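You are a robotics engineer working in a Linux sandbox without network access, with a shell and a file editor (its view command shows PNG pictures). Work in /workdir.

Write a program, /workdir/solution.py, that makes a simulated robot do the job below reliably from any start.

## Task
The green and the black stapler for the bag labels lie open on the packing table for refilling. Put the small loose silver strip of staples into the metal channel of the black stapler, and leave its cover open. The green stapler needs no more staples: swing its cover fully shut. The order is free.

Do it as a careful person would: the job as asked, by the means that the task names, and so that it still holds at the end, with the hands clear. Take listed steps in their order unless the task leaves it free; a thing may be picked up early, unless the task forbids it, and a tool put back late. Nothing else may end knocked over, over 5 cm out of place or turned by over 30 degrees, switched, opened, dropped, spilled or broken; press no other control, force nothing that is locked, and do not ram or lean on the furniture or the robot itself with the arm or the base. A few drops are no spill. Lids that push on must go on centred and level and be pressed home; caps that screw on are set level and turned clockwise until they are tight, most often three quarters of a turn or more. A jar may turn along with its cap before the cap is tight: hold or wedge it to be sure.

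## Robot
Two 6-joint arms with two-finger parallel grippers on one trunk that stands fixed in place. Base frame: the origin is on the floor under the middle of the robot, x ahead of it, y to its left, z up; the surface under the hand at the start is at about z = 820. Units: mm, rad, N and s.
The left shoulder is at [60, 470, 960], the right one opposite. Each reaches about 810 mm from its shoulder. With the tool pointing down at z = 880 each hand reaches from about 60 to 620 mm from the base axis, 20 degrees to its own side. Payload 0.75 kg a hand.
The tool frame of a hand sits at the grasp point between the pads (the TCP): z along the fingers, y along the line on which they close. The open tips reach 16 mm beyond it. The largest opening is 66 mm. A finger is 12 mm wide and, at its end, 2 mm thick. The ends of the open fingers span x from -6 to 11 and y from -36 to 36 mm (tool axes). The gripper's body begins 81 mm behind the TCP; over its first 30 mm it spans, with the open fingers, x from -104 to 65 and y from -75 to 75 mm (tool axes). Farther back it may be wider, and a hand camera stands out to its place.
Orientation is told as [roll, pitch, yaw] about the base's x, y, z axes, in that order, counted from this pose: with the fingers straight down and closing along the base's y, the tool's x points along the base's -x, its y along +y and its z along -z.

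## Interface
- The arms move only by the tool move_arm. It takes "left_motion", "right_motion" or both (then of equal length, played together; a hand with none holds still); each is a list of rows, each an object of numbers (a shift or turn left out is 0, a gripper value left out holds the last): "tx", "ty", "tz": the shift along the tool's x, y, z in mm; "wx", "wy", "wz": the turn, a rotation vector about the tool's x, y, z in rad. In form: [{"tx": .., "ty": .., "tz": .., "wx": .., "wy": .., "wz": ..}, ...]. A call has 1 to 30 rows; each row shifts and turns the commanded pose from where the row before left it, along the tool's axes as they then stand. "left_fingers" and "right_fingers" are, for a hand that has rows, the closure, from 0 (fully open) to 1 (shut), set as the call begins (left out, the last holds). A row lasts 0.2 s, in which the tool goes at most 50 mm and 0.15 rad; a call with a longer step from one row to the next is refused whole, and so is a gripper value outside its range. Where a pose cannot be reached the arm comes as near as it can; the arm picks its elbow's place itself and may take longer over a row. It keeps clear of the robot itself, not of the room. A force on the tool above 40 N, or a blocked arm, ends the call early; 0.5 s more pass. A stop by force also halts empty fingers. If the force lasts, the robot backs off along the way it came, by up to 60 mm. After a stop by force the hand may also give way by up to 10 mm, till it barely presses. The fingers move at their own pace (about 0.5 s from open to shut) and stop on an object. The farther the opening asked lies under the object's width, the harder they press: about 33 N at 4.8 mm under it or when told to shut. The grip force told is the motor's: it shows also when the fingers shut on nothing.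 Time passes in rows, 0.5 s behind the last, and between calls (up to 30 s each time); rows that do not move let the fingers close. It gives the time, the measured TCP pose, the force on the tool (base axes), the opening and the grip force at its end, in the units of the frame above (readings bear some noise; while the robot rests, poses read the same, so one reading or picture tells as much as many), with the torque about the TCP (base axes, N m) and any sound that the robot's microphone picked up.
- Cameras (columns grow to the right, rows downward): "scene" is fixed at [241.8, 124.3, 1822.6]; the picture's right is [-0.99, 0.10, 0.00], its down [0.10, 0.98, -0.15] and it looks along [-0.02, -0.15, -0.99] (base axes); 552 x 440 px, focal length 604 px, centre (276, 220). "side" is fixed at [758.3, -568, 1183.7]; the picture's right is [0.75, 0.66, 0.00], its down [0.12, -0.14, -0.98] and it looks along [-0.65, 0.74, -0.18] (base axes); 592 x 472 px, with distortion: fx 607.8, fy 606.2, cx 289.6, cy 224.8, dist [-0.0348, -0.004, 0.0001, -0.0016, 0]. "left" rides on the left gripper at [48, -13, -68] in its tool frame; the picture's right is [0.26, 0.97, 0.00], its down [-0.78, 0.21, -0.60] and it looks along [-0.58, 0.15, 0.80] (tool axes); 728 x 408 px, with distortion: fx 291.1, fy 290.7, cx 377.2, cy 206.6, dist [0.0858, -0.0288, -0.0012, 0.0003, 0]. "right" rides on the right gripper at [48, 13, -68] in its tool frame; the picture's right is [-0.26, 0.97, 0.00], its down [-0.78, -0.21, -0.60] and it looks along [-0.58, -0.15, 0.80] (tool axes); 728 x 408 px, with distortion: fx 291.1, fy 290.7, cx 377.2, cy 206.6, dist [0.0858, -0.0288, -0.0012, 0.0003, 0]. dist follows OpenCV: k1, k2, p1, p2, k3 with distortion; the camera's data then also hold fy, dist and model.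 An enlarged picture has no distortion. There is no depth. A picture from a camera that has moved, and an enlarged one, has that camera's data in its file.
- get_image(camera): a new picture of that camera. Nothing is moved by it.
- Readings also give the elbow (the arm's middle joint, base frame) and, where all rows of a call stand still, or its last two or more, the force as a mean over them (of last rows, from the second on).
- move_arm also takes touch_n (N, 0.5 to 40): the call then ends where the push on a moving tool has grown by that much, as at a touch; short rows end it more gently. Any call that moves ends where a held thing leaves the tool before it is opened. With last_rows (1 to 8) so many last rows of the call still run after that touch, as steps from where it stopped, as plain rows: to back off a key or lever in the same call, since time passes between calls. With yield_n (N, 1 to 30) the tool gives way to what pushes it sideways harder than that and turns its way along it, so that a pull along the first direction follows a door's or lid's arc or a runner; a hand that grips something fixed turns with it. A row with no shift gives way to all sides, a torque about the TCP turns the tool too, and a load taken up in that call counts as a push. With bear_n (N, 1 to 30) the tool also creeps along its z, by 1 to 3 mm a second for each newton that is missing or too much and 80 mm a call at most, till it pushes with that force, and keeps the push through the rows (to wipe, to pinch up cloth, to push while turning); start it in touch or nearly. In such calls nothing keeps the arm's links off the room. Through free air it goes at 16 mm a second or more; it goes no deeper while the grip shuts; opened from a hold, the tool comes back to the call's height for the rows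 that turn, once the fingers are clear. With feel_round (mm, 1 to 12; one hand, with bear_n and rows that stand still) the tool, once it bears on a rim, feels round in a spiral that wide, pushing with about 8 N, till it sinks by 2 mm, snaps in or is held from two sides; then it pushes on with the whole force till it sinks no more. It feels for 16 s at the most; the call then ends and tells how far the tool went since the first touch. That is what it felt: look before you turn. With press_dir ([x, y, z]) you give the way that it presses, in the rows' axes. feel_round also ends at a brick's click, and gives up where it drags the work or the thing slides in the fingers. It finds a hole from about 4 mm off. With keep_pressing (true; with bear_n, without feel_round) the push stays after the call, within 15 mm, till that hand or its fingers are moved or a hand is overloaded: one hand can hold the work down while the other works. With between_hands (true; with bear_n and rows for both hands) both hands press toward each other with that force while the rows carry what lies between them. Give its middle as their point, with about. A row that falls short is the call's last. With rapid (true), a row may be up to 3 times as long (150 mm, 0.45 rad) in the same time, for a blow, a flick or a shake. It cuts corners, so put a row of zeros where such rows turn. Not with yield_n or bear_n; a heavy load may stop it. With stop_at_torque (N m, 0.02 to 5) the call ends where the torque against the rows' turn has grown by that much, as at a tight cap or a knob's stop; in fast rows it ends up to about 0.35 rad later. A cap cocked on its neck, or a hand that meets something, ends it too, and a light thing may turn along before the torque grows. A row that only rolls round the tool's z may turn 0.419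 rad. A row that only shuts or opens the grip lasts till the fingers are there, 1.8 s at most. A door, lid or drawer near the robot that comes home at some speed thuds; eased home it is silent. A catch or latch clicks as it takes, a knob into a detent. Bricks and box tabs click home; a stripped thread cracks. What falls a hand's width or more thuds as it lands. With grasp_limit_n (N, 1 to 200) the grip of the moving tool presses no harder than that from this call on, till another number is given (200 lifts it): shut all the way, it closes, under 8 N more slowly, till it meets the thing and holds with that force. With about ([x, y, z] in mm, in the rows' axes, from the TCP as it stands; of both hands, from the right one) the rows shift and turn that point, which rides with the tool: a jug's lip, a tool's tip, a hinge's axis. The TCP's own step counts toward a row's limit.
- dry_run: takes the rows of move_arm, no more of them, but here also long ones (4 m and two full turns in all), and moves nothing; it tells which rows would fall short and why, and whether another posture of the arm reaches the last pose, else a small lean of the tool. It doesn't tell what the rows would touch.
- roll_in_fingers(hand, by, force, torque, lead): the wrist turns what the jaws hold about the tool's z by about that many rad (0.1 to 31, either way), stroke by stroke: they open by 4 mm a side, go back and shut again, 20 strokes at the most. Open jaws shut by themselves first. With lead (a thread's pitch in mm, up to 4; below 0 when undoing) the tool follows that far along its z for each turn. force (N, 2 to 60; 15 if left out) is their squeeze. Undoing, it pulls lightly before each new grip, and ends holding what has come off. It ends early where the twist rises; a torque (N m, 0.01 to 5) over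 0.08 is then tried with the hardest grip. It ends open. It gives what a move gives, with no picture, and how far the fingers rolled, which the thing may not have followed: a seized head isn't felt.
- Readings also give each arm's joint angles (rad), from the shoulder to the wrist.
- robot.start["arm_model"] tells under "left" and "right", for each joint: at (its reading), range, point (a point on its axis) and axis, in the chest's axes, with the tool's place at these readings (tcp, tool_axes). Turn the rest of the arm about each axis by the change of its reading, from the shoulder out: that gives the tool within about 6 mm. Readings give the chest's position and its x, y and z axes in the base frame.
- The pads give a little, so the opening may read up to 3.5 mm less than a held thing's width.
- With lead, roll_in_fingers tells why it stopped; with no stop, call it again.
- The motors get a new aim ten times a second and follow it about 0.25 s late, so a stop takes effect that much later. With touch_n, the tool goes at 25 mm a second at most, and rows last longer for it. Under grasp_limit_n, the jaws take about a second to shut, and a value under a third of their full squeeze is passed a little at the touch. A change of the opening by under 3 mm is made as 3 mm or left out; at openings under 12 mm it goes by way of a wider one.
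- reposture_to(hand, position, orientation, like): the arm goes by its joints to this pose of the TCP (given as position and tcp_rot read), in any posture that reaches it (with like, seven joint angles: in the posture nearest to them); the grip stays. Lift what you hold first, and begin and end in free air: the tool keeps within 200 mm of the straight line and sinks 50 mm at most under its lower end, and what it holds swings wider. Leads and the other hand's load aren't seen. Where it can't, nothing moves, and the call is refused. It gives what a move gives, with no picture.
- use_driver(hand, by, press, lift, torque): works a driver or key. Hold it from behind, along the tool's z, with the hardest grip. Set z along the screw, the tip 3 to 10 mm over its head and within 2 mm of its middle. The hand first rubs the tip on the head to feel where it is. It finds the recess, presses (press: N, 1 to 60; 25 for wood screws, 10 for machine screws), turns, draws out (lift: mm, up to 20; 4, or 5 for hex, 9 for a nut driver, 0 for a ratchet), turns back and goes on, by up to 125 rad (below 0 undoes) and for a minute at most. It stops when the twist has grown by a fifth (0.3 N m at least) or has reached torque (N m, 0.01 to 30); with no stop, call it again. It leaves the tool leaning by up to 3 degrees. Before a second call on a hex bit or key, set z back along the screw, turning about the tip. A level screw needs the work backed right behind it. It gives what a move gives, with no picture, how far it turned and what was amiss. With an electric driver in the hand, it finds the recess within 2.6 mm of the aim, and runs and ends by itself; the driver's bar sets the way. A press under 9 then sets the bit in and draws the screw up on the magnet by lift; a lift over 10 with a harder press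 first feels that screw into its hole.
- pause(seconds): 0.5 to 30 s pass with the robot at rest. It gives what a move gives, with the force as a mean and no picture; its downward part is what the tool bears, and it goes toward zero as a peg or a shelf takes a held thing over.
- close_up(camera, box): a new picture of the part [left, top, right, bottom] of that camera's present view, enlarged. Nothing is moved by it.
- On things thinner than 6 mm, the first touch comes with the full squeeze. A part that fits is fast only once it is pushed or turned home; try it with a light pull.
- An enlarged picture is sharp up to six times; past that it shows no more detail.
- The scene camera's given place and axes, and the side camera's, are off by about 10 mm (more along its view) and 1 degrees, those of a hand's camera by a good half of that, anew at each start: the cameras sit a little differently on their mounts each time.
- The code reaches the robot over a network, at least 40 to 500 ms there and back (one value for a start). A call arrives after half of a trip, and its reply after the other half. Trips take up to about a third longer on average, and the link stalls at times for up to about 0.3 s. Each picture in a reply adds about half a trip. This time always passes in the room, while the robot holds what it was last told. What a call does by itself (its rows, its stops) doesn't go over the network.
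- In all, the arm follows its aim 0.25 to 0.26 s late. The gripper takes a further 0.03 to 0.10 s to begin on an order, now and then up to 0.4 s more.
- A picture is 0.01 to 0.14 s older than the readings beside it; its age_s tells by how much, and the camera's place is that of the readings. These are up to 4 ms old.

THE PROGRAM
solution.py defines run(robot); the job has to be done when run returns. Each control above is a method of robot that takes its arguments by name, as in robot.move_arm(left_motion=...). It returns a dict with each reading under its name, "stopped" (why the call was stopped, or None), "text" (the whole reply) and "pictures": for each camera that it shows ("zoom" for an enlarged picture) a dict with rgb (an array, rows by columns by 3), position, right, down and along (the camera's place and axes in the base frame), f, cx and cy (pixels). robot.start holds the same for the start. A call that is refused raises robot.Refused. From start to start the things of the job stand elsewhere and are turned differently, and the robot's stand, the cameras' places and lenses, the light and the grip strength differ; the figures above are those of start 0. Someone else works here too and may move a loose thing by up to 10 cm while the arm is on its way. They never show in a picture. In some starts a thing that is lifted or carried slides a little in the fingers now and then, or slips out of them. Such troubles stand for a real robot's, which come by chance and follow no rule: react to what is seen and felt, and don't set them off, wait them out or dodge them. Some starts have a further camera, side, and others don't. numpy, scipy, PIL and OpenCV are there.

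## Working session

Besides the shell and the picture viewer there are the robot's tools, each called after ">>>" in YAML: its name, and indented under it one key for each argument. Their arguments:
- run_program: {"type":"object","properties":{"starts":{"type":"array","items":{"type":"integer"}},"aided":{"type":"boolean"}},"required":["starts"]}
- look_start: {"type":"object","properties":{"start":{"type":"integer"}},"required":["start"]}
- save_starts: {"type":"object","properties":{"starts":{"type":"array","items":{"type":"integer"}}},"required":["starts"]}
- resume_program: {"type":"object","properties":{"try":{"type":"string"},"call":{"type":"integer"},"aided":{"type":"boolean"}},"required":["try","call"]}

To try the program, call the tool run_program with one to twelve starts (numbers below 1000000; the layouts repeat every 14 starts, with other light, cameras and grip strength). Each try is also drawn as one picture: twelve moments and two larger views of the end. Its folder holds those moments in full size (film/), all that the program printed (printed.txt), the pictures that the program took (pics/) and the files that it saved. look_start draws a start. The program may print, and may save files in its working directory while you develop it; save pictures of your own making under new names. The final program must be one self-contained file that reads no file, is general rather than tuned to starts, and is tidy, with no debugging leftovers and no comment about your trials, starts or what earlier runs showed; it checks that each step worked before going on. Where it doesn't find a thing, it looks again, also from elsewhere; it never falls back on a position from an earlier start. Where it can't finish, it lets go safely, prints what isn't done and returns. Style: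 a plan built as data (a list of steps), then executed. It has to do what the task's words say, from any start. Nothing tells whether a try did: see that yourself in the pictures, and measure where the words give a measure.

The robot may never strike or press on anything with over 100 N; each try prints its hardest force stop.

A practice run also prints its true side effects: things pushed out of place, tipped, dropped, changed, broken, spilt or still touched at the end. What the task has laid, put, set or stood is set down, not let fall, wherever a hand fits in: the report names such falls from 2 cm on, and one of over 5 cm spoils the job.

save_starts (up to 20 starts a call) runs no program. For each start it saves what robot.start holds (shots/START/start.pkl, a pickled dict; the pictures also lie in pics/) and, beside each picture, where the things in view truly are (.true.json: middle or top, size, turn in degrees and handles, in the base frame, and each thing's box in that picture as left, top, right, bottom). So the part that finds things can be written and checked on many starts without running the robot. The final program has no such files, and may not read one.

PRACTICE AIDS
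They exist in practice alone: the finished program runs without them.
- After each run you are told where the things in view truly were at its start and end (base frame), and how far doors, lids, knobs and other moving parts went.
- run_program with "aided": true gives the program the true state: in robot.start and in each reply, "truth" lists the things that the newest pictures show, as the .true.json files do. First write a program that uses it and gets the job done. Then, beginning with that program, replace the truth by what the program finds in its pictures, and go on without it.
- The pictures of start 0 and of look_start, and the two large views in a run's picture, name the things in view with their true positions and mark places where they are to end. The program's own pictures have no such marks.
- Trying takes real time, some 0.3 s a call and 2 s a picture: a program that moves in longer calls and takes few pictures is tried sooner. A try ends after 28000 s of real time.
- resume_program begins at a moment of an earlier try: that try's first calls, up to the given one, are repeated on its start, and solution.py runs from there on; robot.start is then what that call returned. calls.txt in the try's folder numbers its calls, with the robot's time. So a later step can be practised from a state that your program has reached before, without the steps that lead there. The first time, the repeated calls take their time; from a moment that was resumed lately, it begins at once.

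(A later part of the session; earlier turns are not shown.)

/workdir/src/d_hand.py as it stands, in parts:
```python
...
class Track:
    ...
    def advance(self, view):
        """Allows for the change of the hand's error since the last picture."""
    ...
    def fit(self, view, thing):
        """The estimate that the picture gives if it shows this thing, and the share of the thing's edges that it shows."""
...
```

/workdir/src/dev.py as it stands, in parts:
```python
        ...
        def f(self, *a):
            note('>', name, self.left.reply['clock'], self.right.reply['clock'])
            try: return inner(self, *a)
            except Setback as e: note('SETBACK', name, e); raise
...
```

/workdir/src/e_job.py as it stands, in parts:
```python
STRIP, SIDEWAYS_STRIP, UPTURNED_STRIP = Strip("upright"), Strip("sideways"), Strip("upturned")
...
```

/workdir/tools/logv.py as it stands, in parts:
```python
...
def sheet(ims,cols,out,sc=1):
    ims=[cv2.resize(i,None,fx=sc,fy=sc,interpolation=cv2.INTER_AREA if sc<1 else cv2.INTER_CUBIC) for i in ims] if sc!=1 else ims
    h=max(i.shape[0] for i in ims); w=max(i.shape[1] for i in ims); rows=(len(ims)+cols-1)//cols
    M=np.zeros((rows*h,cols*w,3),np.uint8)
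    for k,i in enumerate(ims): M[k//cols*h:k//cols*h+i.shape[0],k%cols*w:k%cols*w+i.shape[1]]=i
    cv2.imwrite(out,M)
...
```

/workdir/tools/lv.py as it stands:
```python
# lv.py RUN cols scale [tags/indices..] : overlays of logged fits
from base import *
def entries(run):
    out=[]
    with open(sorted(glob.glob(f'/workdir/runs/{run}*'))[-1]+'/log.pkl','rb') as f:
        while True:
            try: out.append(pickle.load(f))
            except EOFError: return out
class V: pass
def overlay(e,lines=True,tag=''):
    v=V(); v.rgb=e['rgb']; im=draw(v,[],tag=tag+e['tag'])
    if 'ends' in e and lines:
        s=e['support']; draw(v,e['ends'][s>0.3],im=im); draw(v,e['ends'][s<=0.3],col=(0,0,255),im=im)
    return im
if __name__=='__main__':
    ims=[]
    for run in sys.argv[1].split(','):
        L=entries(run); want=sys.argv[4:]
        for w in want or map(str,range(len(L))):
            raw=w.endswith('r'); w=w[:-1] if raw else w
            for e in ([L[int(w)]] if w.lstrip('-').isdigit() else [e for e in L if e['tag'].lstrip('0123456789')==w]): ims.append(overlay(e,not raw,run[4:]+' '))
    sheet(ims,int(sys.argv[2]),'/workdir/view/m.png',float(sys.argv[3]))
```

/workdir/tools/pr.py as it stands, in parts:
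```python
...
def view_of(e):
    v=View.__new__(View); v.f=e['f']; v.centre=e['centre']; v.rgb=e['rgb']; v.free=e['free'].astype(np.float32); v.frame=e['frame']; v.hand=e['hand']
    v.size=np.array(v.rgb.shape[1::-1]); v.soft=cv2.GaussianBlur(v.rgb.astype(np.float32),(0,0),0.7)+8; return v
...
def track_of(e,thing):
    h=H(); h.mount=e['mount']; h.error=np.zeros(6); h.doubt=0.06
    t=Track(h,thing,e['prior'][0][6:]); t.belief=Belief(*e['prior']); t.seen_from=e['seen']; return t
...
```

>>> run_program:
  starts: [0,1,2,3,7,8]

```text
start 0: the program ran to its end; ended at 269 s after 160 calls; force stops 0; side effects: none; picture: runs/035_start0/film.png
truly, at the start (base frame, mm): staple strip middle [419.0, 202.0, 822.0], turned 165.0 degrees; black stapler staple channel top [382.0, 28.0, 848.0], turned -45.0 degrees; green stapler cover middle [300.0, -120.0, 865.0], turned to 125.0 degrees (shut 4.0, open 125.0); black stapler cover middle [295.0, 115.0, 872.0], turned to 125.0 degrees (shut 4.0, open 125.0); black stapler magazine middle [372.0, 38.0, 845.0], turned to 14.0 degrees (shut 14.0, open 0.0); black stapler middle [369.0, 41.0, 835.0], turned -45.0 degrees; green stapler magazine middle [365.0, -185.0, 843.0], turned to 14.0 degrees (shut 14.0, open 0.0); green stapler middle [362.0, -182.0, 835.0], turned -45.0 degrees; paper label middle [482.0, 48.0, 820.0], its own corners [[470.0, 16.0, 820.0], [500.0, 19.0, 820.0], [494.0, 80.0, 820.0], [464.0, 77.0, 820.0]], 100% lying open; sweet bun middle [514.0, 131.0, 839.0]; sweet bun middle [513.0, 188.0, 838.0]; sweet bun middle [571.0, 129.0, 839.0]; open film bag middle [571.0, 157.0, 835.0]; sweet bun middle [571.0, 187.0, 839.0]; paper label middle [493.0, 305.0, 821.0],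 its own corners [[492.0, 339.0, 821.0], [465.0, 325.0, 821.0], [494.0, 270.0, 820.0], [521.0, 285.0, 820.0]], 100% lying open; paper label middle [532.0, 262.0, 821.0], its own corners [[498.0, 258.0, 821.0], [514.0, 233.0, 820.0], [566.0, 266.0, 820.0], [550.0, 291.0, 821.0]], 100% lying open
truly, at the end (base frame, mm): staple strip middle [311.0, 333.0, 825.0], turned -119.0 degrees; black stapler staple channel top [384.0, 31.0, 848.0], turned -44.0 degrees; green stapler cover middle [300.0, -120.0, 865.0], turned to 125.0 degrees (shut 4.0, open 125.0); paper label middle [482.0, 322.0, 820.0], its own corners [[475.0, 356.0, 821.0], [451.0, 337.0, 820.0], [489.0, 288.0, 820.0], [513.0, 307.0, 820.0]], 100% lying open; paper label middle [493.0, 305.0, 821.0], its own corners [[492.0, 339.0, 821.0], [465.0, 325.0, 821.0], [494.0, 270.0, 820.0], [521.0, 285.0, 820.0]], 100% lying open; paper label middle [498.0, 326.0, 821.0], its own corners [[502.0, 292.0, 821.0], [527.0, 308.0, 821.0], [494.0, 360.0, 821.0], [469.0, 344.0, 821.0]], 100% lying open; paper label middle [490.0, 350.0, 820.0], its own corners [[457.0, 341.0, 820.0], [476.0, 318.0, 820.0], [523.0, 358.0, 820.0], [504.0, 381.0, 821.0]], 100% lying open; paper label middle [508.0, 296.0, 821.0], its own corners [[475.0, 285.0, 821.0], [496.0, 264.0, 820.0], [541.0, 307.0, 820.0], [520.0, 328.0, 821.0]], 100% lying open; paper label middle [486.0, 368.0, 820.0], its own corners [[452.0, 365.0, 820.0], [467.0, 339.0, 820.0], [520.0, 370.0, 820.0], [505.0, 396.0, 820.0]], 100% lying open; black stapler cover middle [297.0, 116.0, 872.0], turned to 125.0 degrees (shut 4.0, open 125.0); paper label middle [518.0, 332.0, 820.0], its own corners [[518.0, 297.0, 820.0], [545.0, 311.0, 820.0], [518.0, 366.0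, 821.0], [491.0, 353.0, 821.0]], 100% lying open; paper label middle [526.0, 278.0, 821.0], its own corners [[493.0, 269.0, 821.0], [512.0, 246.0, 820.0], [559.0, 286.0, 820.0], [540.0, 309.0, 821.0]], 100% lying open; sweet bun middle [513.0, 188.0, 838.0]; paper label middle [532.0, 262.0, 821.0], its own corners [[498.0, 258.0, 821.0], [514.0, 233.0, 820.0], [566.0, 266.0, 820.0], [550.0, 291.0, 821.0]], 100% lying open; sweet bun middle [514.0, 131.0, 839.0]; sweet bun middle [571.0, 187.0, 839.0]
truly, parts that move: green stapler cover turns from 4 (shut) to 125 (open) degrees: 125 at the start, 125 to 125 on the way, 125 at the end; black stapler cover turns from 4 (shut) to 125 (open) degrees: 125 at the start, 125 to 125 on the way, 125 at the end; black stapler magazine turns from 14 (shut) to 0 (open) degrees: 14 at the start, 14 to 14 on the way, 14 at the end; green stapler magazine turns from 14 (shut) to 0 (open) degrees: 14 at the start, 14 to 14 on the way, 14 at the end
misplace: let go on purpose
right_strip: the strip of staples isn't where it was
right_strip: the strip of staples isn't where it was
False

start 1: the program ran to its end; ended at 285 s after 181 calls; force stops 0; side effects: none; picture: runs/035_start1/film.png
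truly, at the start (base frame, mm): staple strip middle [232.0, 210.0, 822.0], turned -56.0 degrees; black stapler staple channel top [382.0, -72.0, 848.0], turned -45.0 degrees; green stapler cover middle [300.0, -220.0, 865.0], turned to 125.0 degrees (shut 4.0, open 125.0); green stapler magazine middle [365.0, -285.0, 843.0], turned to 14.0 degrees (shut 14.0, open 0.0); green stapler middle [362.0, -282.0, 835.0], turned -45.0 degrees; black stapler magazine middle [372.0, -62.0, 845.0], turned to 14.0 degrees (shut 14.0, open 0.0); sweet bun middle [497.0, 619.0, 839.0]; black stapler middle [369.0, -59.0, 835.0], turned -45.0 degrees; sweet bun middle [553.0, 500.0, 839.0]; black stapler cover middle [295.0, 15.0, 872.0], turned to 125.0 degrees (shut 4.0, open 125.0); sweet bun middle [560.0, 442.0, 839.0]; sweet bun middle [496.0, 677.0, 839.0]; sweet bun middle [554.0, 620.0, 839.0]; paper label middle [486.0, 268.0, 820.0], its own corners [[452.0, 265.0, 820.0], [467.0, 240.0, 820.0], [520.0, 271.0, 820.0], [505.0, 296.0, 820.0]], 100% lying open; labelled bun bag middle [588.0, -422.0, 856.0], turned -120.0 degrees; paper label middle [482.0, -52.0, 820.0], its own corners [[470.0, -84.0, 820.0], [500.0, -81.0, 820.0], [494.0, -20.0, 820.0], [464.0, -23.0, 820.0]], 100% lying open
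truly, at the end (base frame, mm): staple strip middle [360.0, -54.0, 845.0], turned -48.0 degrees; black stapler staple channel top [381.0, -74.0, 848.0], turned -45.0 degrees; green stapler cover middle [300.0, -220.0, 865.0], turned to 125.0 degrees (shut 4.0, open 125.0); sweet bun middle [513.0, 88.0, 838.0]; sweet bun middle [514.0, 31.0, 839.0]; paper label middle [532.0, 162.0, 821.0], its own corners [[498.0, 158.0, 821.0], [514.0, 133.0, 820.0], [566.0, 166.0, 820.0], [550.0, 191.0, 821.0]], 100% lying open; sweet bun middle [571.0, 87.0, 839.0]; paper label middle [526.0, 178.0, 821.0], its own corners [[493.0, 170.0, 821.0], [512.0, 147.0, 820.0], [559.0, 186.0, 820.0], [540.0, 209.0, 821.0]], 100% lying open; paper label middle [508.0, 196.0, 821.0], its own corners [[475.0, 185.0, 821.0], [496.0, 164.0, 820.0], [541.0, 207.0, 820.0], [520.0, 228.0, 821.0]], 100% lying open; paper label middle [493.0, 205.0, 821.0], its own corners [[492.0, 239.0, 821.0], [465.0, 225.0, 821.0], [494.0, 171.0, 820.0], [521.0, 185.0, 820.0]], 100% lying open; open film bag middle [571.0, 58.0, 835.0]; paper label middle [482.0, 222.0, 820.0], its own corners [[475.0, 256.0, 821.0], [451.0, 237.0, 820.0], [489.0, 188.0, 820.0], [513.0, 207.0, 820.0]], 100% lying open; paper label middle [498.0, 226.0, 821.0], its own corners [[502.0, 192.0, 821.0], [527.0, 208.0, 821.0], [494.0, 260.0, 821.0], [469.0, 244.0, 821.0]], 100% lying open; sweet bun middle [571.0, 29.0, 839.0]; paper label middle [518.0, 232.0, 820.0], its own corners [[518.0, 198.0, 820.0], [545.0, 211.0, 820.0], [518.0, 266.0, 821.0], [491.0, 253.0, 821.0]], 100% lying open; paper label middle [490.0, 250.0, 820.0], its own corners [[457.0, 242.0, 820.0], [476.0, 219.0, 820.0], [523.0, 258.0, 820.0], [504.0, 281.0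, 821.0]], 100% lying open
truly, parts that move: green stapler cover turns from 4 (shut) to 125 (open) degrees: 125 at the start, 125 to 125 on the way, 125 at the end; green stapler magazine turns from 14 (shut) to 0 (open) degrees: 14 at the start, 14 to 14 on the way, 14 at the end; black stapler magazine turns from 14 (shut) to 0 (open) degrees: 14 at the start, 13.7 to 14 on the way, 14 at the end; black stapler cover turns from 4 (shut) to 125 (open) degrees: 125 at the start, 125 to 125 on the way, 125 at the end; label drawer slides from 0 (shut) to 300 (open) mm: 0 at the start, 0 to 0 on the way, 0 at the end; staple drawer slides from 0 (shut) to 300 (open) mm: 0 at the start, 0 to 0 on the way, 0 at the end
misplace: let go on purpose
find_strip: the strip of staples isn't to be found within reach
find_strip: the strip of staples isn't to be found within reach
False

start 2: the program ran to its end; ended at 168 s after 122 calls; force stops 0; side effects: none; picture: runs/035_start2/film.png
truly, at the start (base frame, mm): staple strip middle [319.0, 237.0, 822.0], turned -21.0 degrees; black stapler staple channel top [382.0, 28.0, 848.0], turned -45.0 degrees; green stapler cover middle [300.0, -120.0, 865.0], turned to 125.0 degrees (shut 4.0, open 125.0); black stapler cover middle [295.0, 115.0, 872.0], turned to 125.0 degrees (shut 4.0, open 125.0); green stapler magazine middle [365.0, -185.0, 843.0], turned to 14.0 degrees (shut 14.0, open 0.0); black stapler magazine middle [372.0, 38.0, 845.0], turned to 14.0 degrees (shut 14.0, open 0.0); green stapler middle [362.0, -182.0, 835.0], turned -45.0 degrees; black stapler middle [369.0, 41.0, 835.0], turned -45.0 degrees; paper label middle [482.0, 48.0, 820.0], its own corners [[470.0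, 16.0, 820.0], [500.0, 19.0, 820.0], [494.0, 80.0, 820.0], [464.0, 77.0, 820.0]], 100% lying open; sweet bun middle [514.0, 131.0, 839.0]; sweet bun middle [513.0, 188.0, 838.0]; sweet bun middle [571.0, 129.0, 839.0]; open film bag middle [571.0, 158.0, 835.0]; sweet bun middle [571.0, 187.0, 839.0]; staple drawer middle [412.0, 80.0, 725.0], slid to 0.0 (shut 0.0, open 300.0); labelled bun bag middle [588.0, -322.0, 856.0], turned -120.0 degrees
truly, at the end (base frame, mm): staple strip middle [382.0, 58.0, 825.0], turned -44.0 degrees; black stapler staple channel top [382.0, 29.0, 848.0], turned -45.0 degrees; green stapler cover middle [300.0, -120.0, 865.0], turned to 125.0 degrees (shut 4.0, open 125.0); black stapler magazine middle [372.0, 38.0, 845.0], turned to 14.0 degrees (shut 14.0, open 0.0); black stapler cover middle [296.0, 115.0, 872.0], turned to 125.0 degrees (shut 4.0, open 125.0); black stapler middle [370.0, 41.0, 835.0], turned -45.0 degrees; paper label middle [482.0, 48.0, 820.0], its own corners [[470.0, 16.0, 820.0], [500.0, 19.0, 820.0], [494.0, 80.0, 820.0], [464.0, 77.0, 820.0]], 100% lying open; sweet bun middle [514.0, 131.0, 839.0]; sweet bun middle [513.0, 188.0, 838.0]; green stapler magazine middle [365.0, -185.0, 843.0], turned to 14.0 degrees (shut 14.0, open 0.0); green stapler middle [362.0, -182.0, 835.0], turned -45.0 degrees; sweet bun middle [571.0, 129.0, 839.0]; staple drawer middle [412.0, 80.0, 725.0], slid to 0.0 (shut 0.0, open 300.0); open film bag middle [571.0, 158.0, 835.0]; sweet bun middle [571.0, 187.0, 839.0]; paper label middle [532.0, 262.0, 821.0], its own corners [[498.0, 258.0, 821.0], [514.0, 233.0, 820.0], [566.0, 266.0, 820.0], [550.0, 291.0, 821.0]], 100% lying open
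truly, parts that move: green stapler cover turns from 4 (shut) to 125 (open) degrees: 125 at the start, 125 to 125 on the way, 125 at the end; black stapler cover turns from 4 (shut) to 125 (open) degrees: 125 at the start, 125 to 125 on the way, 125 at the end; green stapler magazine turns from 14 (shut) to 0 (open) degrees: 14 at the start, 14 to 14 on the way, 14 at the end; black stapler magazine turns from 14 (shut) to 0 (open) degrees: 14 at the start, 14 to 14 on the way, 14 at the end; staple drawer slides from 0 (shut) to 300 (open) mm: 0 at the start, 0 to 0 on the way, 0 at the end
misplace: let go on purpose
clear_channel: the left arm was stopped in row 6 (left hand): the held thing left the tool
find_strip: the strip of staples isn't to be found within reach
False

start 3: the program ran to its end; ended at 330 s after 254 calls; force stops 0; side effects: none; picture: runs/035_start3/film.png
truly, at the start (base frame, mm): staple strip middle [446.0, 44.0, 822.0], turned 143.0 degrees; black stapler staple channel top [432.0, -22.0, 848.0], turned -45.0 degrees; green stapler cover middle [350.0, -170.0, 865.0], turned to 125.0 degrees (shut 4.0, open 125.0); green stapler magazine middle [415.0, -235.0, 843.0], turned to 14.0 degrees (shut 14.0, open 0.0); green stapler middle [412.0, -232.0, 835.0], turned -45.0 degrees; sweet bun middle [610.0, 492.0, 839.0]; sweet bun middle [603.0, 550.0, 839.0]; paper label middle [536.0, 318.0, 820.0], its own corners [[502.0, 315.0, 820.0], [517.0, 289.0, 820.0], [570.0, 320.0, 820.0], [555.0, 346.0, 820.0]], 100% lying open; paper label middle [540.0, 300.0, 820.0], its own corners [[507.0, 291.0, 820.0], [526.0, 268.0, 820.0], [573.0, 308.0, 820.0], [554.0, 331.0, 821.0]], 100% lying open; sweet bun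 middle [547.0, 669.0, 839.0]; paper label middle [532.0, 272.0, 820.0], its own corners [[525.0, 306.0, 821.0], [501.0, 287.0, 820.0], [539.0, 238.0, 820.0], [563.0, 257.0, 820.0]], 100% lying open; paper label middle [548.0, 276.0, 821.0], its own corners [[552.0, 242.0, 821.0], [577.0, 258.0, 821.0], [544.0, 310.0, 821.0], [519.0, 294.0, 821.0]], 100% lying open; sweet bun middle [666.0, 497.0, 839.0]; open film bag middle [664.0, 527.0, 835.0]; paper label middle [568.0, 282.0, 820.0], its own corners [[568.0, 247.0, 820.0], [595.0, 261.0, 820.0], [568.0, 316.0, 821.0], [541.0, 303.0, 821.0]], 100% lying open; sweet bun middle [659.0, 555.0, 838.0]
truly, at the end (base frame, mm): staple strip middle [318.0, 281.0, 825.0], turned 89.0 degrees; black stapler staple channel top [434.0, -19.0, 848.0], turned -44.0 degrees; green stapler cover middle [350.0, -170.0, 865.0], turned to 125.0 degrees (shut 4.0, open 125.0); paper label middle [532.0, 272.0, 820.0], its own corners [[525.0, 306.0, 821.0], [501.0, 287.0, 820.0], [539.0, 238.0, 820.0], [563.0, 257.0, 820.0]], 100% lying open; paper label middle [536.0, 318.0, 820.0], its own corners [[502.0, 315.0, 820.0], [517.0, 289.0, 820.0], [570.0, 320.0, 820.0], [555.0, 346.0, 820.0]], 100% lying open; paper label middle [540.0, 300.0, 820.0], its own corners [[507.0, 291.0, 820.0], [526.0, 268.0, 820.0], [573.0, 308.0, 820.0], [554.0, 331.0, 821.0]], 100% lying open; paper label middle [543.0, 255.0, 821.0], its own corners [[542.0, 289.0, 821.0], [515.0, 275.0, 821.0], [544.0, 220.0, 820.0], [571.0, 235.0, 820.0]], 100% lying open; paper label middle [548.0, 276.0, 821.0], its own corners [[552.0, 242.0, 821.0], [577.0, 258.0, 821.0], [544.0, 310.0, 821.0], [519.0, 294.0, 821.0]], 100% lying open; paper label middle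 [558.0, 246.0, 821.0], its own corners [[525.0, 235.0, 821.0], [546.0, 214.0, 820.0], [591.0, 257.0, 820.0], [570.0, 278.0, 821.0]], 100% lying open; paper label middle [568.0, 282.0, 820.0], its own corners [[568.0, 247.0, 820.0], [595.0, 261.0, 820.0], [568.0, 316.0, 821.0], [541.0, 303.0, 821.0]], 100% lying open; black stapler cover middle [346.0, 66.0, 872.0], turned to 125.0 degrees (shut 4.0, open 125.0); paper label middle [576.0, 228.0, 821.0], its own corners [[543.0, 219.0, 821.0], [562.0, 196.0, 820.0], [609.0, 236.0, 820.0], [590.0, 259.0, 821.0]], 100% lying open; paper label middle [582.0, 212.0, 821.0], its own corners [[548.0, 208.0, 821.0], [564.0, 183.0, 820.0], [616.0, 216.0, 820.0], [600.0, 241.0, 821.0]], 100% lying open; sweet bun middle [563.0, 138.0, 838.0]; sweet bun middle [564.0, 81.0, 839.0]; sweet bun middle [621.0, 137.0, 839.0]
truly, parts that move: green stapler cover turns from 4 (shut) to 125 (open) degrees: 125 at the start, 125 to 125 on the way, 125 at the end; green stapler magazine turns from 14 (shut) to 0 (open) degrees: 14 at the start, 14 to 14 on the way, 14 at the end; black stapler magazine turns from 14 (shut) to 0 (open) degrees: 14 at the start, 14 to 14 on the way, 14 at the end; label drawer slides from 0 (shut) to 300 (open) mm: 0 at the start, 0 to 0 on the way, 0 at the end; black stapler cover turns from 4 (shut) to 125 (open) degrees: 125 at the start, 125 to 125 on the way, 125 at the end; staple drawer slides from 0 (shut) to 300 (open) mm: 0 at the start, 0 to 0 on the way, 0 at the end
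misplace: let go on purpose
right_strip: the left arm was stopped in row 12 (left hand): the held thing left the tool
right_strip: the strip of staples isn't where it was
False

start 7: the program ran to its end; ended at 297 s after 213 calls; force stops 0; side effects: none; picture: runs/035_start7/film.png
truly, at the start (base frame, mm): staple strip middle [438.0, 27.0, 822.0], turned 31.0 degrees; black stapler staple channel top [432.0, -72.0, 848.0], turned -45.0 degrees; green stapler cover middle [350.0, -220.0, 865.0], turned to 125.0 degrees (shut 4.0, open 125.0); green stapler magazine middle [415.0, -285.0, 843.0], turned to 14.0 degrees (shut 14.0, open 0.0); green stapler middle [412.0, -282.0, 835.0], turned -45.0 degrees; sweet bun middle [603.0, 500.0, 839.0]; sweet bun middle [547.0, 619.0, 839.0]; sweet bun middle [610.0, 442.0, 839.0]; sweet bun middle [604.0, 620.0, 839.0]; paper label middle [536.0, 268.0, 820.0], its own corners [[502.0, 265.0, 820.0], [517.0, 239.0, 820.0], [570.0, 270.0, 820.0], [555.0, 296.0, 820.0]], 100% lying open; sweet bun middle [659.0, 505.0, 838.0]; open film bag middle [664.0, 477.0, 835.0]; sweet bun middle [666.0, 447.0, 839.0]; open film bag middle [577.0, 677.0, 835.0]; paper label middle [540.0, 250.0, 820.0], its own corners [[507.0, 241.0, 820.0], [526.0, 218.0, 820.0], [573.0, 258.0, 820.0], [554.0, 281.0, 821.0]], 100% lying open; labelled bun bag middle [638.0, -422.0, 856.0], turned -120.0 degrees
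truly, at the end (base frame, mm): staple strip middle [408.0, -63.0, 845.0], turned 139.0 degrees; black stapler staple channel top [433.0, -80.0, 848.0], turned -41.0 degrees; green stapler cover middle [350.0, -220.0, 865.0], turned to 125.0 degrees (shut 4.0, open 125.0); black stapler magazine middle [422.0, -71.0, 845.0], turned to 14.0 degrees (shut 14.0, open 0.0); black stapler middle [420.0, -69.0, 835.0], turned -41.0 degrees; black stapler cover middle [340.0, 0.0, 872.0], turned to 125.0 degrees (shut 4.0, open 125.0); paper label middle [532.0, -52.0, 820.0], its own corners [[520.0, -85.0, 820.0], [550.0, -81.0, 820.0], [544.0, -20.0, 820.0], [514.0, -23.0, 820.0]], 100% lying open; staple drawer middle [462.0, -20.0, 725.0], slid to 0.0 (shut 0.0, open 300.0); sweet bun middle [564.0, 31.0, 839.0]; green stapler middle [412.0, -282.0, 835.0], turned -45.0 degrees; green stapler magazine middle [415.0, -285.0, 843.0], turned to 14.0 degrees (shut 14.0, open 0.0); sweet bun middle [563.0, 88.0, 838.0]; sweet bun middle [621.0, 29.0, 839.0]; open film bag middle [621.0, 57.0, 835.0]; sweet bun middle [621.0, 87.0, 839.0]; paper label middle [582.0, 162.0, 821.0], its own corners [[548.0, 158.0, 821.0], [564.0, 133.0, 820.0], [616.0, 166.0, 820.0], [600.0, 191.0, 821.0]], 100% lying open
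truly, parts that move: green stapler cover turns from 4 (shut) to 125 (open) degrees: 125 at the start, 125 to 125 on the way, 125 at the end; green stapler magazine turns from 14 (shut) to 0 (open) degrees: 14 at the start, 14 to 14 on the way, 14 at the end; black stapler magazine turns from 14 (shut) to 0 (open) degrees: 14 at the start, 13.1 to 14 on the way, 14 at the end; black stapler cover turns from 4 (shut) to 125 (open) degrees: 125 at the start, 125 to 125 on the way, 125 at the end; staple drawer slides from 0 (shut) to 300 (open) mm: 0 at the start, 0 to 0 on the way, 0 at the end
pick_strip: the strip of staples isn't where it was
misplace: let go on purpose
clear_channel: the black stapler isn't where it was
False

start 8: the program ran to its end; ended at 276 s after 178 calls; force stops 0; side effects: none; picture: runs/035_start8/film.png
truly, at the start (base frame, mm): staple strip middle [314.0, 198.0, 822.0], turned 78.0 degrees; black stapler staple channel top [432.0, -72.0, 848.0], turned -45.0 degrees; green stapler cover middle [350.0, -220.0, 865.0], turned to 125.0 degrees (shut 4.0, open 125.0); green stapler magazine middle [415.0, -285.0, 843.0], turned to 14.0 degrees (shut 14.0, open 0.0); green stapler middle [412.0, -282.0, 835.0], turned -45.0 degrees; sweet bun middle [603.0, 500.0, 839.0]; sweet bun middle [547.0, 619.0, 839.0]; sweet bun middle [610.0, 442.0, 839.0]; black stapler magazine middle [422.0, -62.0, 845.0], turned to 14.0 degrees (shut 14.0, open 0.0); sweet bun middle [546.0, 677.0, 839.0]; sweet bun middle [604.0, 620.0, 839.0]; sweet bun middle [659.0, 505.0, 838.0]; paper label middle [536.0, 268.0, 820.0], its own corners [[502.0, 265.0, 820.0], [517.0, 240.0, 820.0], [570.0, 271.0, 820.0], [555.0,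 296.0, 820.0]], 100% lying open; open film bag middle [664.0, 477.0, 835.0]; black stapler cover middle [345.0, 15.0, 872.0], turned to 125.0 degrees (shut 4.0, open 125.0); sweet bun middle [666.0, 447.0, 839.0]
truly, at the end (base frame, mm): staple strip middle [431.0, -63.0, 849.0], turned 140.0 degrees; black stapler staple channel top [436.0, -68.0, 848.0], turned -43.0 degrees; green stapler cover middle [350.0, -220.0, 865.0], turned to 125.0 degrees (shut 4.0, open 125.0); black stapler magazine middle [426.0, -59.0, 845.0], turned to 14.0 degrees (shut 14.0, open 0.0); black stapler middle [423.0, -56.0, 835.0], turned -43.0 degrees; black stapler cover middle [346.0, 15.0, 872.0], turned to 125.0 degrees (shut 4.0, open 125.0); paper label middle [532.0, -52.0, 820.0], its own corners [[520.0, -84.0, 820.0], [550.0, -81.0, 820.0], [544.0, -20.0, 820.0], [514.0, -23.0, 820.0]], 100% lying open; sweet bun middle [564.0, 31.0, 839.0]; staple drawer middle [462.0, -20.0, 725.0], slid to 0.0 (shut 0.0, open 300.0); sweet bun middle [563.0, 88.0, 838.0]; sweet bun middle [621.0, 29.0, 839.0]; green stapler middle [412.0, -282.0, 835.0], turned -45.0 degrees; green stapler magazine middle [415.0, -285.0, 843.0], turned to 14.0 degrees (shut 14.0, open 0.0); open film bag middle [621.0, 58.0, 835.0]; sweet bun middle [621.0, 87.0, 839.0]; paper label middle [582.0, 162.0, 821.0], its own corners [[548.0, 158.0, 821.0], [564.0, 133.0, 820.0], [616.0, 166.0, 820.0], [600.0, 191.0, 821.0]], 100% lying open
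truly, parts that move: green stapler cover turns from 4 (shut) to 125 (open) degrees: 125 at the start, 125 to 125 on the way, 125 at the end; green stapler magazine turns from 14 (shut) to 0 (open) degrees: 14 at the start, 14 to 14 on the way, 14 at the end; black stapler magazine turns from 14 (shut) to 0 (open) degrees: 14 at the start, 14 to 14 on the way, 14 at the end; black stapler cover turns from 4 (shut) to 125 (open) degrees: 125 at the start, 125 to 125 on the way, 125 at the end; label drawer slides from 0 (shut) to 300 (open) mm: 0 at the start, 0 to 0 on the way, 0 at the end; staple drawer slides from 0 (shut) to 300 (open) mm: 0 at the start, 0 to 0 on the way, 0 at the end
misplace: let go on purpose
right_strip: the left arm was stopped in row 21 (left hand): the held thing left the tool
True
```

```bash
cd /workdir
for s in 0 1 2 3 7 8; do echo "== $s"; sed -n '/OFFSET/,$p' runs/035_start$s/dev.txt | grep "OFFSET\|pinch \|SETBACK\|way_up\|^> [tsc][uel][mte]\|FAIL\|touch" | cut -c1-100 | head -22; done
```

```text
== 0
OFFSET 4.1
> clear_channel 102.6 8.8
  pinch 13.2 [ 6.  -0.   0.2] 18pinch
  pinch 13.2 [ 4.2  0.9 -0.6] 19pinch
  pinch 0.0 [ 3.7  0.7 -3.1] 20pinch
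  pinch 13.2 [3.3 0.3 0.4] 22pinch
  pinch 3.9 [ 1.7  0.6 -2.1] 23pinch
> set_down 163.2 8.8
  touch 843.0 840.1/6 838.8/7 837.4/7 835.8/8 834.9/8 833.1/7 831.8/7 830.2/7 828.4/8 827.2/10 827.0
  way_up w [np.float64(0.79), np.float64(1.0)]
> tumble_strip 208.1 8.8
  27w FAIL 0.89 z4.2 tip=[ -0.  -32.7  48.8] d=[0. 0. 0.] e=-0.8 [-2.8  3.   4.9] p=[312. 330.] [60.
SETBACK tumble_strip the strip of staples isn't where it was
> clear_channel 235.6 8.8
  way_up w [np.float64(0.75), np.float64(1.0)]
> tumble_strip 253.5 8.8
  33w FAIL 0.89 z4.2 tip=[ -0.  -33.9  48.4] d=[0. 0. 0.] e=-0.7 [-2.3  2.6  4.8] p=[312. 330.] [59.
SETBACK tumble_strip the strip of staples isn't where it was
== 1
OFFSET -1.8
> clear_channel 86.2 6.2
  pinch 0.0 [ 1.5  1.4 -0.7] 18pinch
  pinch 12.9 [ 5.4 -0.3  0.7] 20pinch
  pinch 0.0 [ 0.8 -0.5 -2.4] 21pinch
  pinch 0.0 [ 2.2  0.5 -0.1] 23pinch
  24s FAIL 0.43 z1.0 tip=[-58.2 116.8 157.2] d=[0. 0. 0.] e=-3.9 [0.4 0.8 1.4] p=[ 415. -113.] [26.9
  25w FAIL 0.46 z1.0 tip=[204.8  59.6 157.2] d=[0. 0. 0.] e=-3.9 [0.4 0.8 1.4] p=[503.  54.] [-171.3
  30s FAIL 0.40 z1.0 tip=[123.1 -97.3 174.9] d=[0. 0. 0.] e=-3.9 [0.4 0.8 1.4] p=[197.  66.] [90.3]
  31w FAIL 0.49 z1.0 tip=[-117.    90.4  174.9] d=[0. 0. 0.] e=-3.9 [0.4 0.8 1.4] p=[199.  76.] [-92
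  36s FAIL 0.54 z1.0 tip=[-34.6 -73.4 171.4] d=[0. 0. 0.] e=-3.9 [0.4 0.8 1.4] p=[473. 102.] [-75.7]
  37w FAIL 0.53 z1.0 tip=[ 41.5  66.5 171.4] d=[0. 0. 0.] e=-3.9 [0.4 0.8 1.4] p=[470. 103.] [111.]
  38s FAIL 0.66 z1.0 tip=[107.2 119.6 157.4] d=[0. 0. 0.] e=-3.9 [0.4 0.8 1.4] p=[483. 106.] [-198.8
  39w FAIL 0.60 z1.0 tip=[-102.5 -121.3  157.4] d=[0. 0. 0.] e=-3.9 [0.4 0.8 1.4] p=[481. 105.] [-20
SETBACK find_strip the strip of staples isn't to be found within reach
> clear_channel 211.6 6.2
  45s FAIL 0.52 z1.0 tip=[ 11.5  18.6 171.2] d=[0. 0. 0.] e=-3.9 [0.4 0.8 0.9] p=[277.  20.] [44.8]
  46w FAIL 0.67 z1.0 tip=[ 24.    0.5 171.2] d=[0. 0. 0.] e=-3.9 [0.4 0.8 0.9] p=[291.  26.] [139.4]
  49s FAIL 0.66 z1.0 tip=[-13.5  53.9 169.2] d=[0. 0. 0.] e=-3.9 [0.4 0.8 0.9] p=[262.   5.] [-47.8]
  52s FAIL 0.48 z1.0 tip=[-118.5   96.7  175.3] d=[0. 0. 0.] e=-3.9 [0.4 0.8 0.9] p=[196.  68.] [-90
  53w FAIL 0.46 z1.0 tip=[-116.1   96.1  175.3] d=[0. 0. 0.] e=-3.9 [0.4 0.8 0.9] p=[197.  71.] [-90
  59w FAIL 0.51 z1.0 tip=[ 44.6  67.8 169.7] d=[0. 0. 0.] e=-3.9 [0.4 0.8 0.9] p=[470. 102.] [-249.6
== 2
OFFSET 3.7
> clear_channel 75.6 8.2
  pinch 13.2 [ 4.5 -0.5  0.1] 18pinch
  pinch 13.2 [ 4.2 -0.4 -0.2] 19pinch
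  pinch 4.0 [ 3.2  0.4 -1.9] 20pinch
> set_down 109.8 8.2
SETBACK set_down the left arm was stopped in row 6 (left hand): the held thing left the tool
SETBACK clear_channel the left arm was stopped in row 6 (left hand): the held thing left the tool
> clear_channel 122.6 8.2
  24s FAIL 0.55 z1.0 tip=[124.1  61.8 183.1] d=[0. 0. 0.] e=-2.4 [ 3.5  0.1 -0.4] p=[479. 146.] [179
  25w FAIL 0.52 z1.0 tip=[119.3  67.  183.1] d=[0. 0. 0.] e=-2.4 [ 3.5  0.1 -0.4] p=[477. 146.] [176
  26s FAIL 0.63 z1.0 tip=[145.7  99.9 133.2] d=[0. 0. 0.] e=-2.4 [ 3.5  0.1 -0.4] p=[ 422. -266.] [8
  29s FAIL 0.58 z1.0 tip=[  40.8 -125.8  185.6] d=[0. 0. 0.] e=-2.4 [ 3.5  0.1 -0.4] p=[253.  79.] [
  30w FAIL 0.57 z1.0 tip=[  40.8 -125.7  185.6] d=[0. 0. 0.] e=-2.4 [ 3.5  0.1 -0.4] p=[253.  79.] [
  37s FAIL 0.55 z1.0 tip=[-74.4 -43.3 172.7] d=[0. 0. 0.] e=-2.4 [ 3.5  0.1 -0.4] p=[417. -18.] [-69
SETBACK find_strip the strip of staples isn't to be found within reach
== 3
OFFSET -7.0
> clear_channel 77.7 6.1
  pinch 0.0 [-1.5 -1.3 -1.3] 18pinch
  pinch 0.9 [-3.4 -0.4  0.2] 20pinch
  pinch 0.0 [-1.   0.1 -1.1] 22pinch
  way_up u [np.float64(0.96), np.float64(0.45)]
> set_down 137.9 6.1
SETBACK set_down the left arm was stopped in row 12 (left hand): the held thing left the tool
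> clear_channel 153.7 6.1
  way_up u [np.float64(1.0), np.float64(0.41)]
> set_down 216.2 6.1
  touch 847.9 845.4/8 844.0/7 842.6/8 840.2/8 838.4/8 836.8/7 836.0/7 833.9/8 832.4/9 830.1/8 829.7/
  way_up u [np.float64(1.0), np.float64(0.52)]
> tumble_strip 259.0 6.1
  touch 843.8 840.9/6 839.6/7 838.4/8 836.6/7 835.5/7 834.9/7 833.1/7 830.8/6 830.7/10 829.5/12 829.
  way_up w [np.float64(0.68), np.float64(1.0)]
> tumble_strip 316.5 6.1
  53w FAIL 0.90 z4.5 tip=[-3.3 32.4 47.2] d=[0. 0. 0.] e=-1.7 [ 0.9 -0.6 -2. ] p=[318. 279.] [-91.1]
SETBACK tumble_strip the strip of staples isn't where it was
== 7
OFFSET 7.1
> clear_channel 120.0 5.8
  pinch 12.9 [4.1 0.1 0.1] 24pinch
  pinch 0.0 [ 3.7 -0.3 -1.3] 25pinch
  pinch 0.0 [-0.1 -0.4  0.4] 27pinch
  28b FAIL 0.29 z1.9 tip=[80.   0.1 44.5] d=[0. 0. 0.] e=-2.5 [-0.4  3.8  1.4] p=[380. -16.] [-43.9 
SETBACK clear_channel the black stapler isn't where it was
> clear_channel 177.8 5.8
  pinch 12.9 [2.9 0.9 0.5] 36pinch
  pinch 12.9 [ 3.  -0.1 -0.8] 37pinch
  pinch 0.4 [ 2.4  0.3 -1.6] 38pinch
  pinch 0.0 [-3.7 -0.1 -0.4] 40pinch
  pinch 12.9 [-1.6  0.1  0.7] 42pinch
  pinch 0.4 [-0.1 -0.2 -0.9] 43pinch
  way_up s [np.float64(1.0), np.float64(0.44)]
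== 8
OFFSET -7.3
> clear_channel 97.3 6.7
  pinch 12.9 [ 3.2  0.8 -0.1] 18pinch
  pinch 0.0 [ 1.3 -0.5 -1.9] 19pinch
  pinch 12.9 [0.6 0.4 0.2] 21pinch
  pinch 0.0 [-0.4  0.8 -1.1] 22pinch
  pinch 0.0 [-1.9  1.4 -0.6] 24pinch
  way_up s [np.float64(1.0), np.float64(0.58)]
> set_down 187.2 6.7
SETBACK set_down the left arm was stopped in row 21 (left hand): the held thing left the tool
> clear_channel 208.4 6.7
  way_up s [np.float64(1.0), np.float64(0.51)]
```

```bash
cd /workdir/tools && sed -n '/> carry_strip/,$p' ../runs/035_start7/dev.txt | tail -14 | cut -c1-130; python3 - <<'E'
from pr import *
a=entries('035_start0'); b=entries('035_start3'); c=entries('035_start1'); d=entries('035_start2'); f=entries('035_start7')
for e in (a[27],a[33],b[53]):
    v=view_of(e); t=track_of(e,SIDEWAYS_STRIP); t.advance(v); bb,s=t.fit(v,SIDEWAYS_STRIP)
    print(np.round(t.belief.mean,2),np.round(np.sqrt(np.diag(t.belief.cov)),2),'\n',np.round(bb.mean,2),s)
sheet([overlay(a[27]),overlay(b[53]),overlay(c[16],False),overlay(c[21],False),overlay(d[22],False),overlay(f[-1],False)],3,'/workdir/view/m.png',0.72)
E
```

```text
> carry_strip 269.6 5.8
  51b ok 1.00 z1.8 tip=[69.8 -0.  44.9] d=[-0.8  0.5 -0.4] e=-3.1 [-0.4  3.7  1.7] p=[374. -33.] [-40.3 139.6  14.1]
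> insert_strip 274.7 5.8
  52b ok 0.91 z2.2 tip=[68.5  0.1 38.9] d=[-1.5  0.  -0. ] e=-3.1 [-0.5  3.5  1.7] p=[375. -33.] [-40.3 139.6  14.1]
  53b ok 0.95 z2.0 tip=[67.7 -0.1 34.7] d=[ 0.1 -0.1  0.4] e=-2.7 [-0.5  3.5  1.7] p=[375. -33.] [-40.3 139.6  14.1]
   54last [ 1.2  4.9 16.3] 8.4
  release [4.41, 0.36, -1.09] [-0.5  0.4 -0.3] [5.5, 1.18, -1.34]
    ! t=291.7 p=[416.  -75.7 868. ] F=30 op=20.1 elbow=1.01 lag=[  1 -52  -1   3   1  -1]  
> inspect_channel 291.7 5.8
  55b ok 0.97 z1.8 tip=[34.7  0.4 61.6] d=[-0.9  0.9  0.4] e=-2.3 [-0.3  3.4  1.8] p=[375. -34.] [-40.7 139.6  14.1]
  end 0.04 at 28.2 from 28
    ! t=296.6 p=[424.7 -85.6 873.8] F=31 op=45.2 elbow=0.94 lag=[ -2  -8 -17   6   5 -10]  
  56b ok 0.98 z1.8 tip=[66.4 -0.5 50.9] d=[ 0.8 -0.9  0. ] e=-2.3 [-0.4  3.5  1.9] p=[375. -34.] [-40.3 139.6  14.1]
  end 0.03 at 44.8 from 34
[ -0.04   0.01  -0.83  -0.05   0.05   0.09 312.21 329.55   1.05] [22.14 22.14 14.23  0.06  0.05  0.07 17.09 17.16  0.06] 
 [  0.7   -8.9   55.07  -0.07  -0.05   0.08 313.45 330.34   1.05] 0.8859413077281866
[ -0.05  -0.01  -0.75  -0.04   0.05   0.08 312.33 330.31   1.04] [22.15 22.15 14.3   0.04  0.04  0.07 16.99 17.    0.06] 
 [  1.45  -8.44  57.19  -0.07  -0.05   0.07 313.02 330.21   1.05] 0.8921123711415834
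[ -0.     0.    -1.68   0.02  -0.01  -0.04 317.92 278.69  -1.59] [18.74 18.74 14.71  0.06  0.04  0.06 11.72 11.89  0.04] 
 [  4.72  -5.7   55.47  -0.01  -0.11  -0.03 318.38 278.24  -1.59] 0.9047619047619048
```

View /workdir/view/m.png

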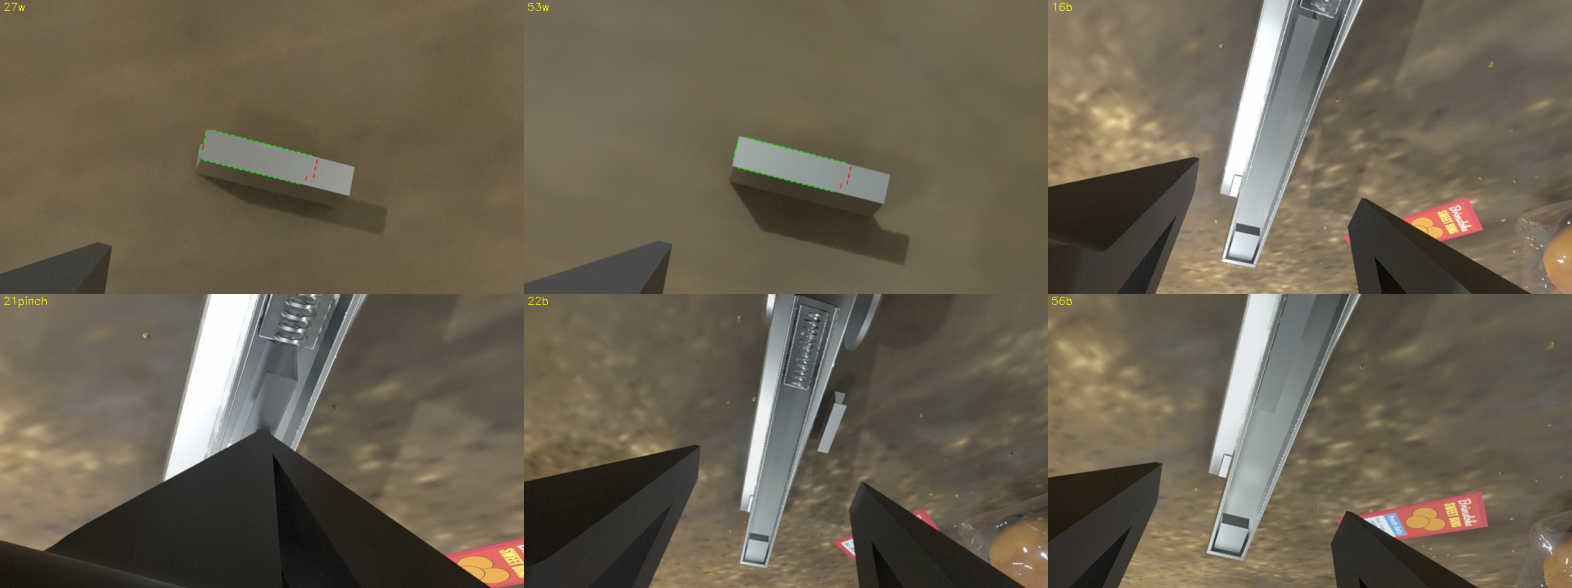

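```bash
cd /workdir/tools && sed -n '/^> clear_channel 122/,$p' ../runs/035_start2/dev.txt | head -24 | cut -c1-110; echo; sed -n '/^> clear_channel 86/,/find_strip/p' ../runs/035_start1/dev.txt | cut -c1-100; echo; grep -A12 "way_up s" ../runs/035_start7/dev.txt | tail -12 | cut -c1-120; python3 - <<'E'
from pr import *
d=entries('035_start2'); f=entries('035_start7')
sheet([overlay(f[49]),overlay(f[50],False),overlay(f[52],False),overlay(f[54],False),overlay(f[55],False),overlay(d[24])],3,'/workdir/view/m.png',0.72)
E
```

```text
> clear_channel 122.6 8.2
> find_strip 122.6 8.2
  spot s 0.71 [479. 146.] 
  24s FAIL 0.55 z1.0 tip=[124.1  61.8 183.1] d=[0. 0. 0.] e=-2.4 [ 3.5  0.1 -0.4] p=[479. 146.] [179.]
  spot w 0.75 [477. 146.] 
  25w FAIL 0.52 z1.0 tip=[119.3  67.  183.1] d=[0. 0. 0.] e=-2.4 [ 3.5  0.1 -0.4] p=[477. 146.] [176.6]
> overview 128.1 8.2
  spot s 0.74 [ 397. -225.] 
  spot b 1.00 [329.  75.] 
  spot g 1.00 [ 325. -152.] 
  spot s 0.61 [ 422. -266.] 
  26s FAIL 0.63 z1.0 tip=[145.7  99.9 133.2] d=[0. 0. 0.] e=-2.4 [ 3.5  0.1 -0.4] p=[ 422. -266.] [88.9]
  spot w 0.55 [ 405. -247.] 27x
  spot s 0.62 [370.  49.] 
  28s ok 0.96 z1.0 tip=[ 60.8  31.  174.4] d=[ 0.3 -5.1 -5.6] e=-8.0 [ 3.2  0.6 -0.5] p=[366.  45.] [-226.8]
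  spot s 0.70 [253.  79.] 
  29s FAIL 0.58 z1.0 tip=[  40.8 -125.8  185.6] d=[0. 0. 0.] e=-2.4 [ 3.5  0.1 -0.4] p=[253.  79.] [-218.9]
  spot w 0.68 [253.  79.] 
  30w FAIL 0.57 z1.0 tip=[  40.8 -125.7  185.6] d=[0. 0. 0.] e=-2.4 [ 3.5  0.1 -0.4] p=[253.  79.] [-218.9]
  spot s 0.32 [384. 286.] 31x
  spot w 0.36 [465. 312.] 32x
  spot s 0.45 [468. 354.] 33x
  spot w 0.47 [508. 238.] 34x
  spot s 0.66 [376.  49.] 

> clear_channel 86.2 6.2
  17b ok 0.97 z1.7 tip=[62.5 -0.2 39.8] d=[ 0.4 -0.1 -0.5] e=-3.7 [0.3 0.6 2.3] p=[330. -21.] [-45.1
  unsettled [ 0.8  0.7 -0.6] [5, 1, 0.5]
  pinch 0.0 [ 1.5  1.4 -0.7] 18pinch
  19b ok 0.96 z1.8 tip=[43.6  0.3 34.3] d=[-0.  -0.3  0.2] e=-3.6 [0.2 0.8 2.1] p=[330. -21.] [-45.3
  unsettled [ 5.2 -0.4  0.8] [5, 1, 0.5]
  pinch 12.9 [ 5.4 -0.3  0.7] 20pinch
  pinch 0.0 [ 0.8 -0.5 -2.4] 21pinch
  22b ok 0.95 z1.8 tip=[79.6 -0.2 42.5] d=[-0.1  0.7 -0.3] e=-3.9 [0.4 0.8 1.4] p=[329. -22.] [-44.9
  pinch 0.0 [ 2.2  0.5 -0.1] 23pinch
> find_strip 155.6 6.2

  45s ok 1.00 z3.8 tip=[21.1 -8.5 54.9] d=[ 1.9 -2.3  1.8] e=-1.8 [-0.4  2.9  1.6] p=[453. -36.] [-181.4]
> pick_strip 254.4 5.8
  way [180.  16.  -9.]
  46s ok 1.00 z3.3 tip=[ 17.6 -10.9  54.9] d=[ 0.2 -0.  -0.2] e=-2.0 [-0.4  3.   1.3] p=[453. -36.] [-181.7]
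  47s ok 1.00 z3.5 tip=[ 6.7 -2.7 23.7] d=[0.2 0.1 0.2] e=-1.8 [-0.4  3.   1.5] p=[453. -36.] [-181.5]
    ! t=263.4 p=[450.6 -35.  832.2] F=30 op=18.2 elbow=0.84 lag=[ -3  -8 -10   2  -7   3]  
  48s ok 1.00 z3.7 tip=[ 2.4 -0.3 10.6] d=[0.  0.2 0.3] e=-1.5 [-0.3  3.   1.6] p=[453. -36.] [-181.4]
    ! t=265.1 p=[453.  -35.8 824.8] F=30 op=18.2 elbow=0.82 lag=[ -3  -9  -9   2 -10   3]  
  49s ok 1.00 z4.0 tip=[0.4 0.7 3.2] d=[-0.2 -0.3  0. ] e=-1.5 [-0.4  3.   1.4] p=[453. -36.] [-181.6]
   50held [ 1.2  4.9 16.3] 8.4
> carry_strip 269.6 5.8
  51b ok 1.00 z1.8 tip=[69.8 -0.  44.9] d=[-0.8  0.5 -0.4] e=-3.1 [-0.4  3.7  1.7] p=[374. -33.] [-40.3 139.6  14.1]
```

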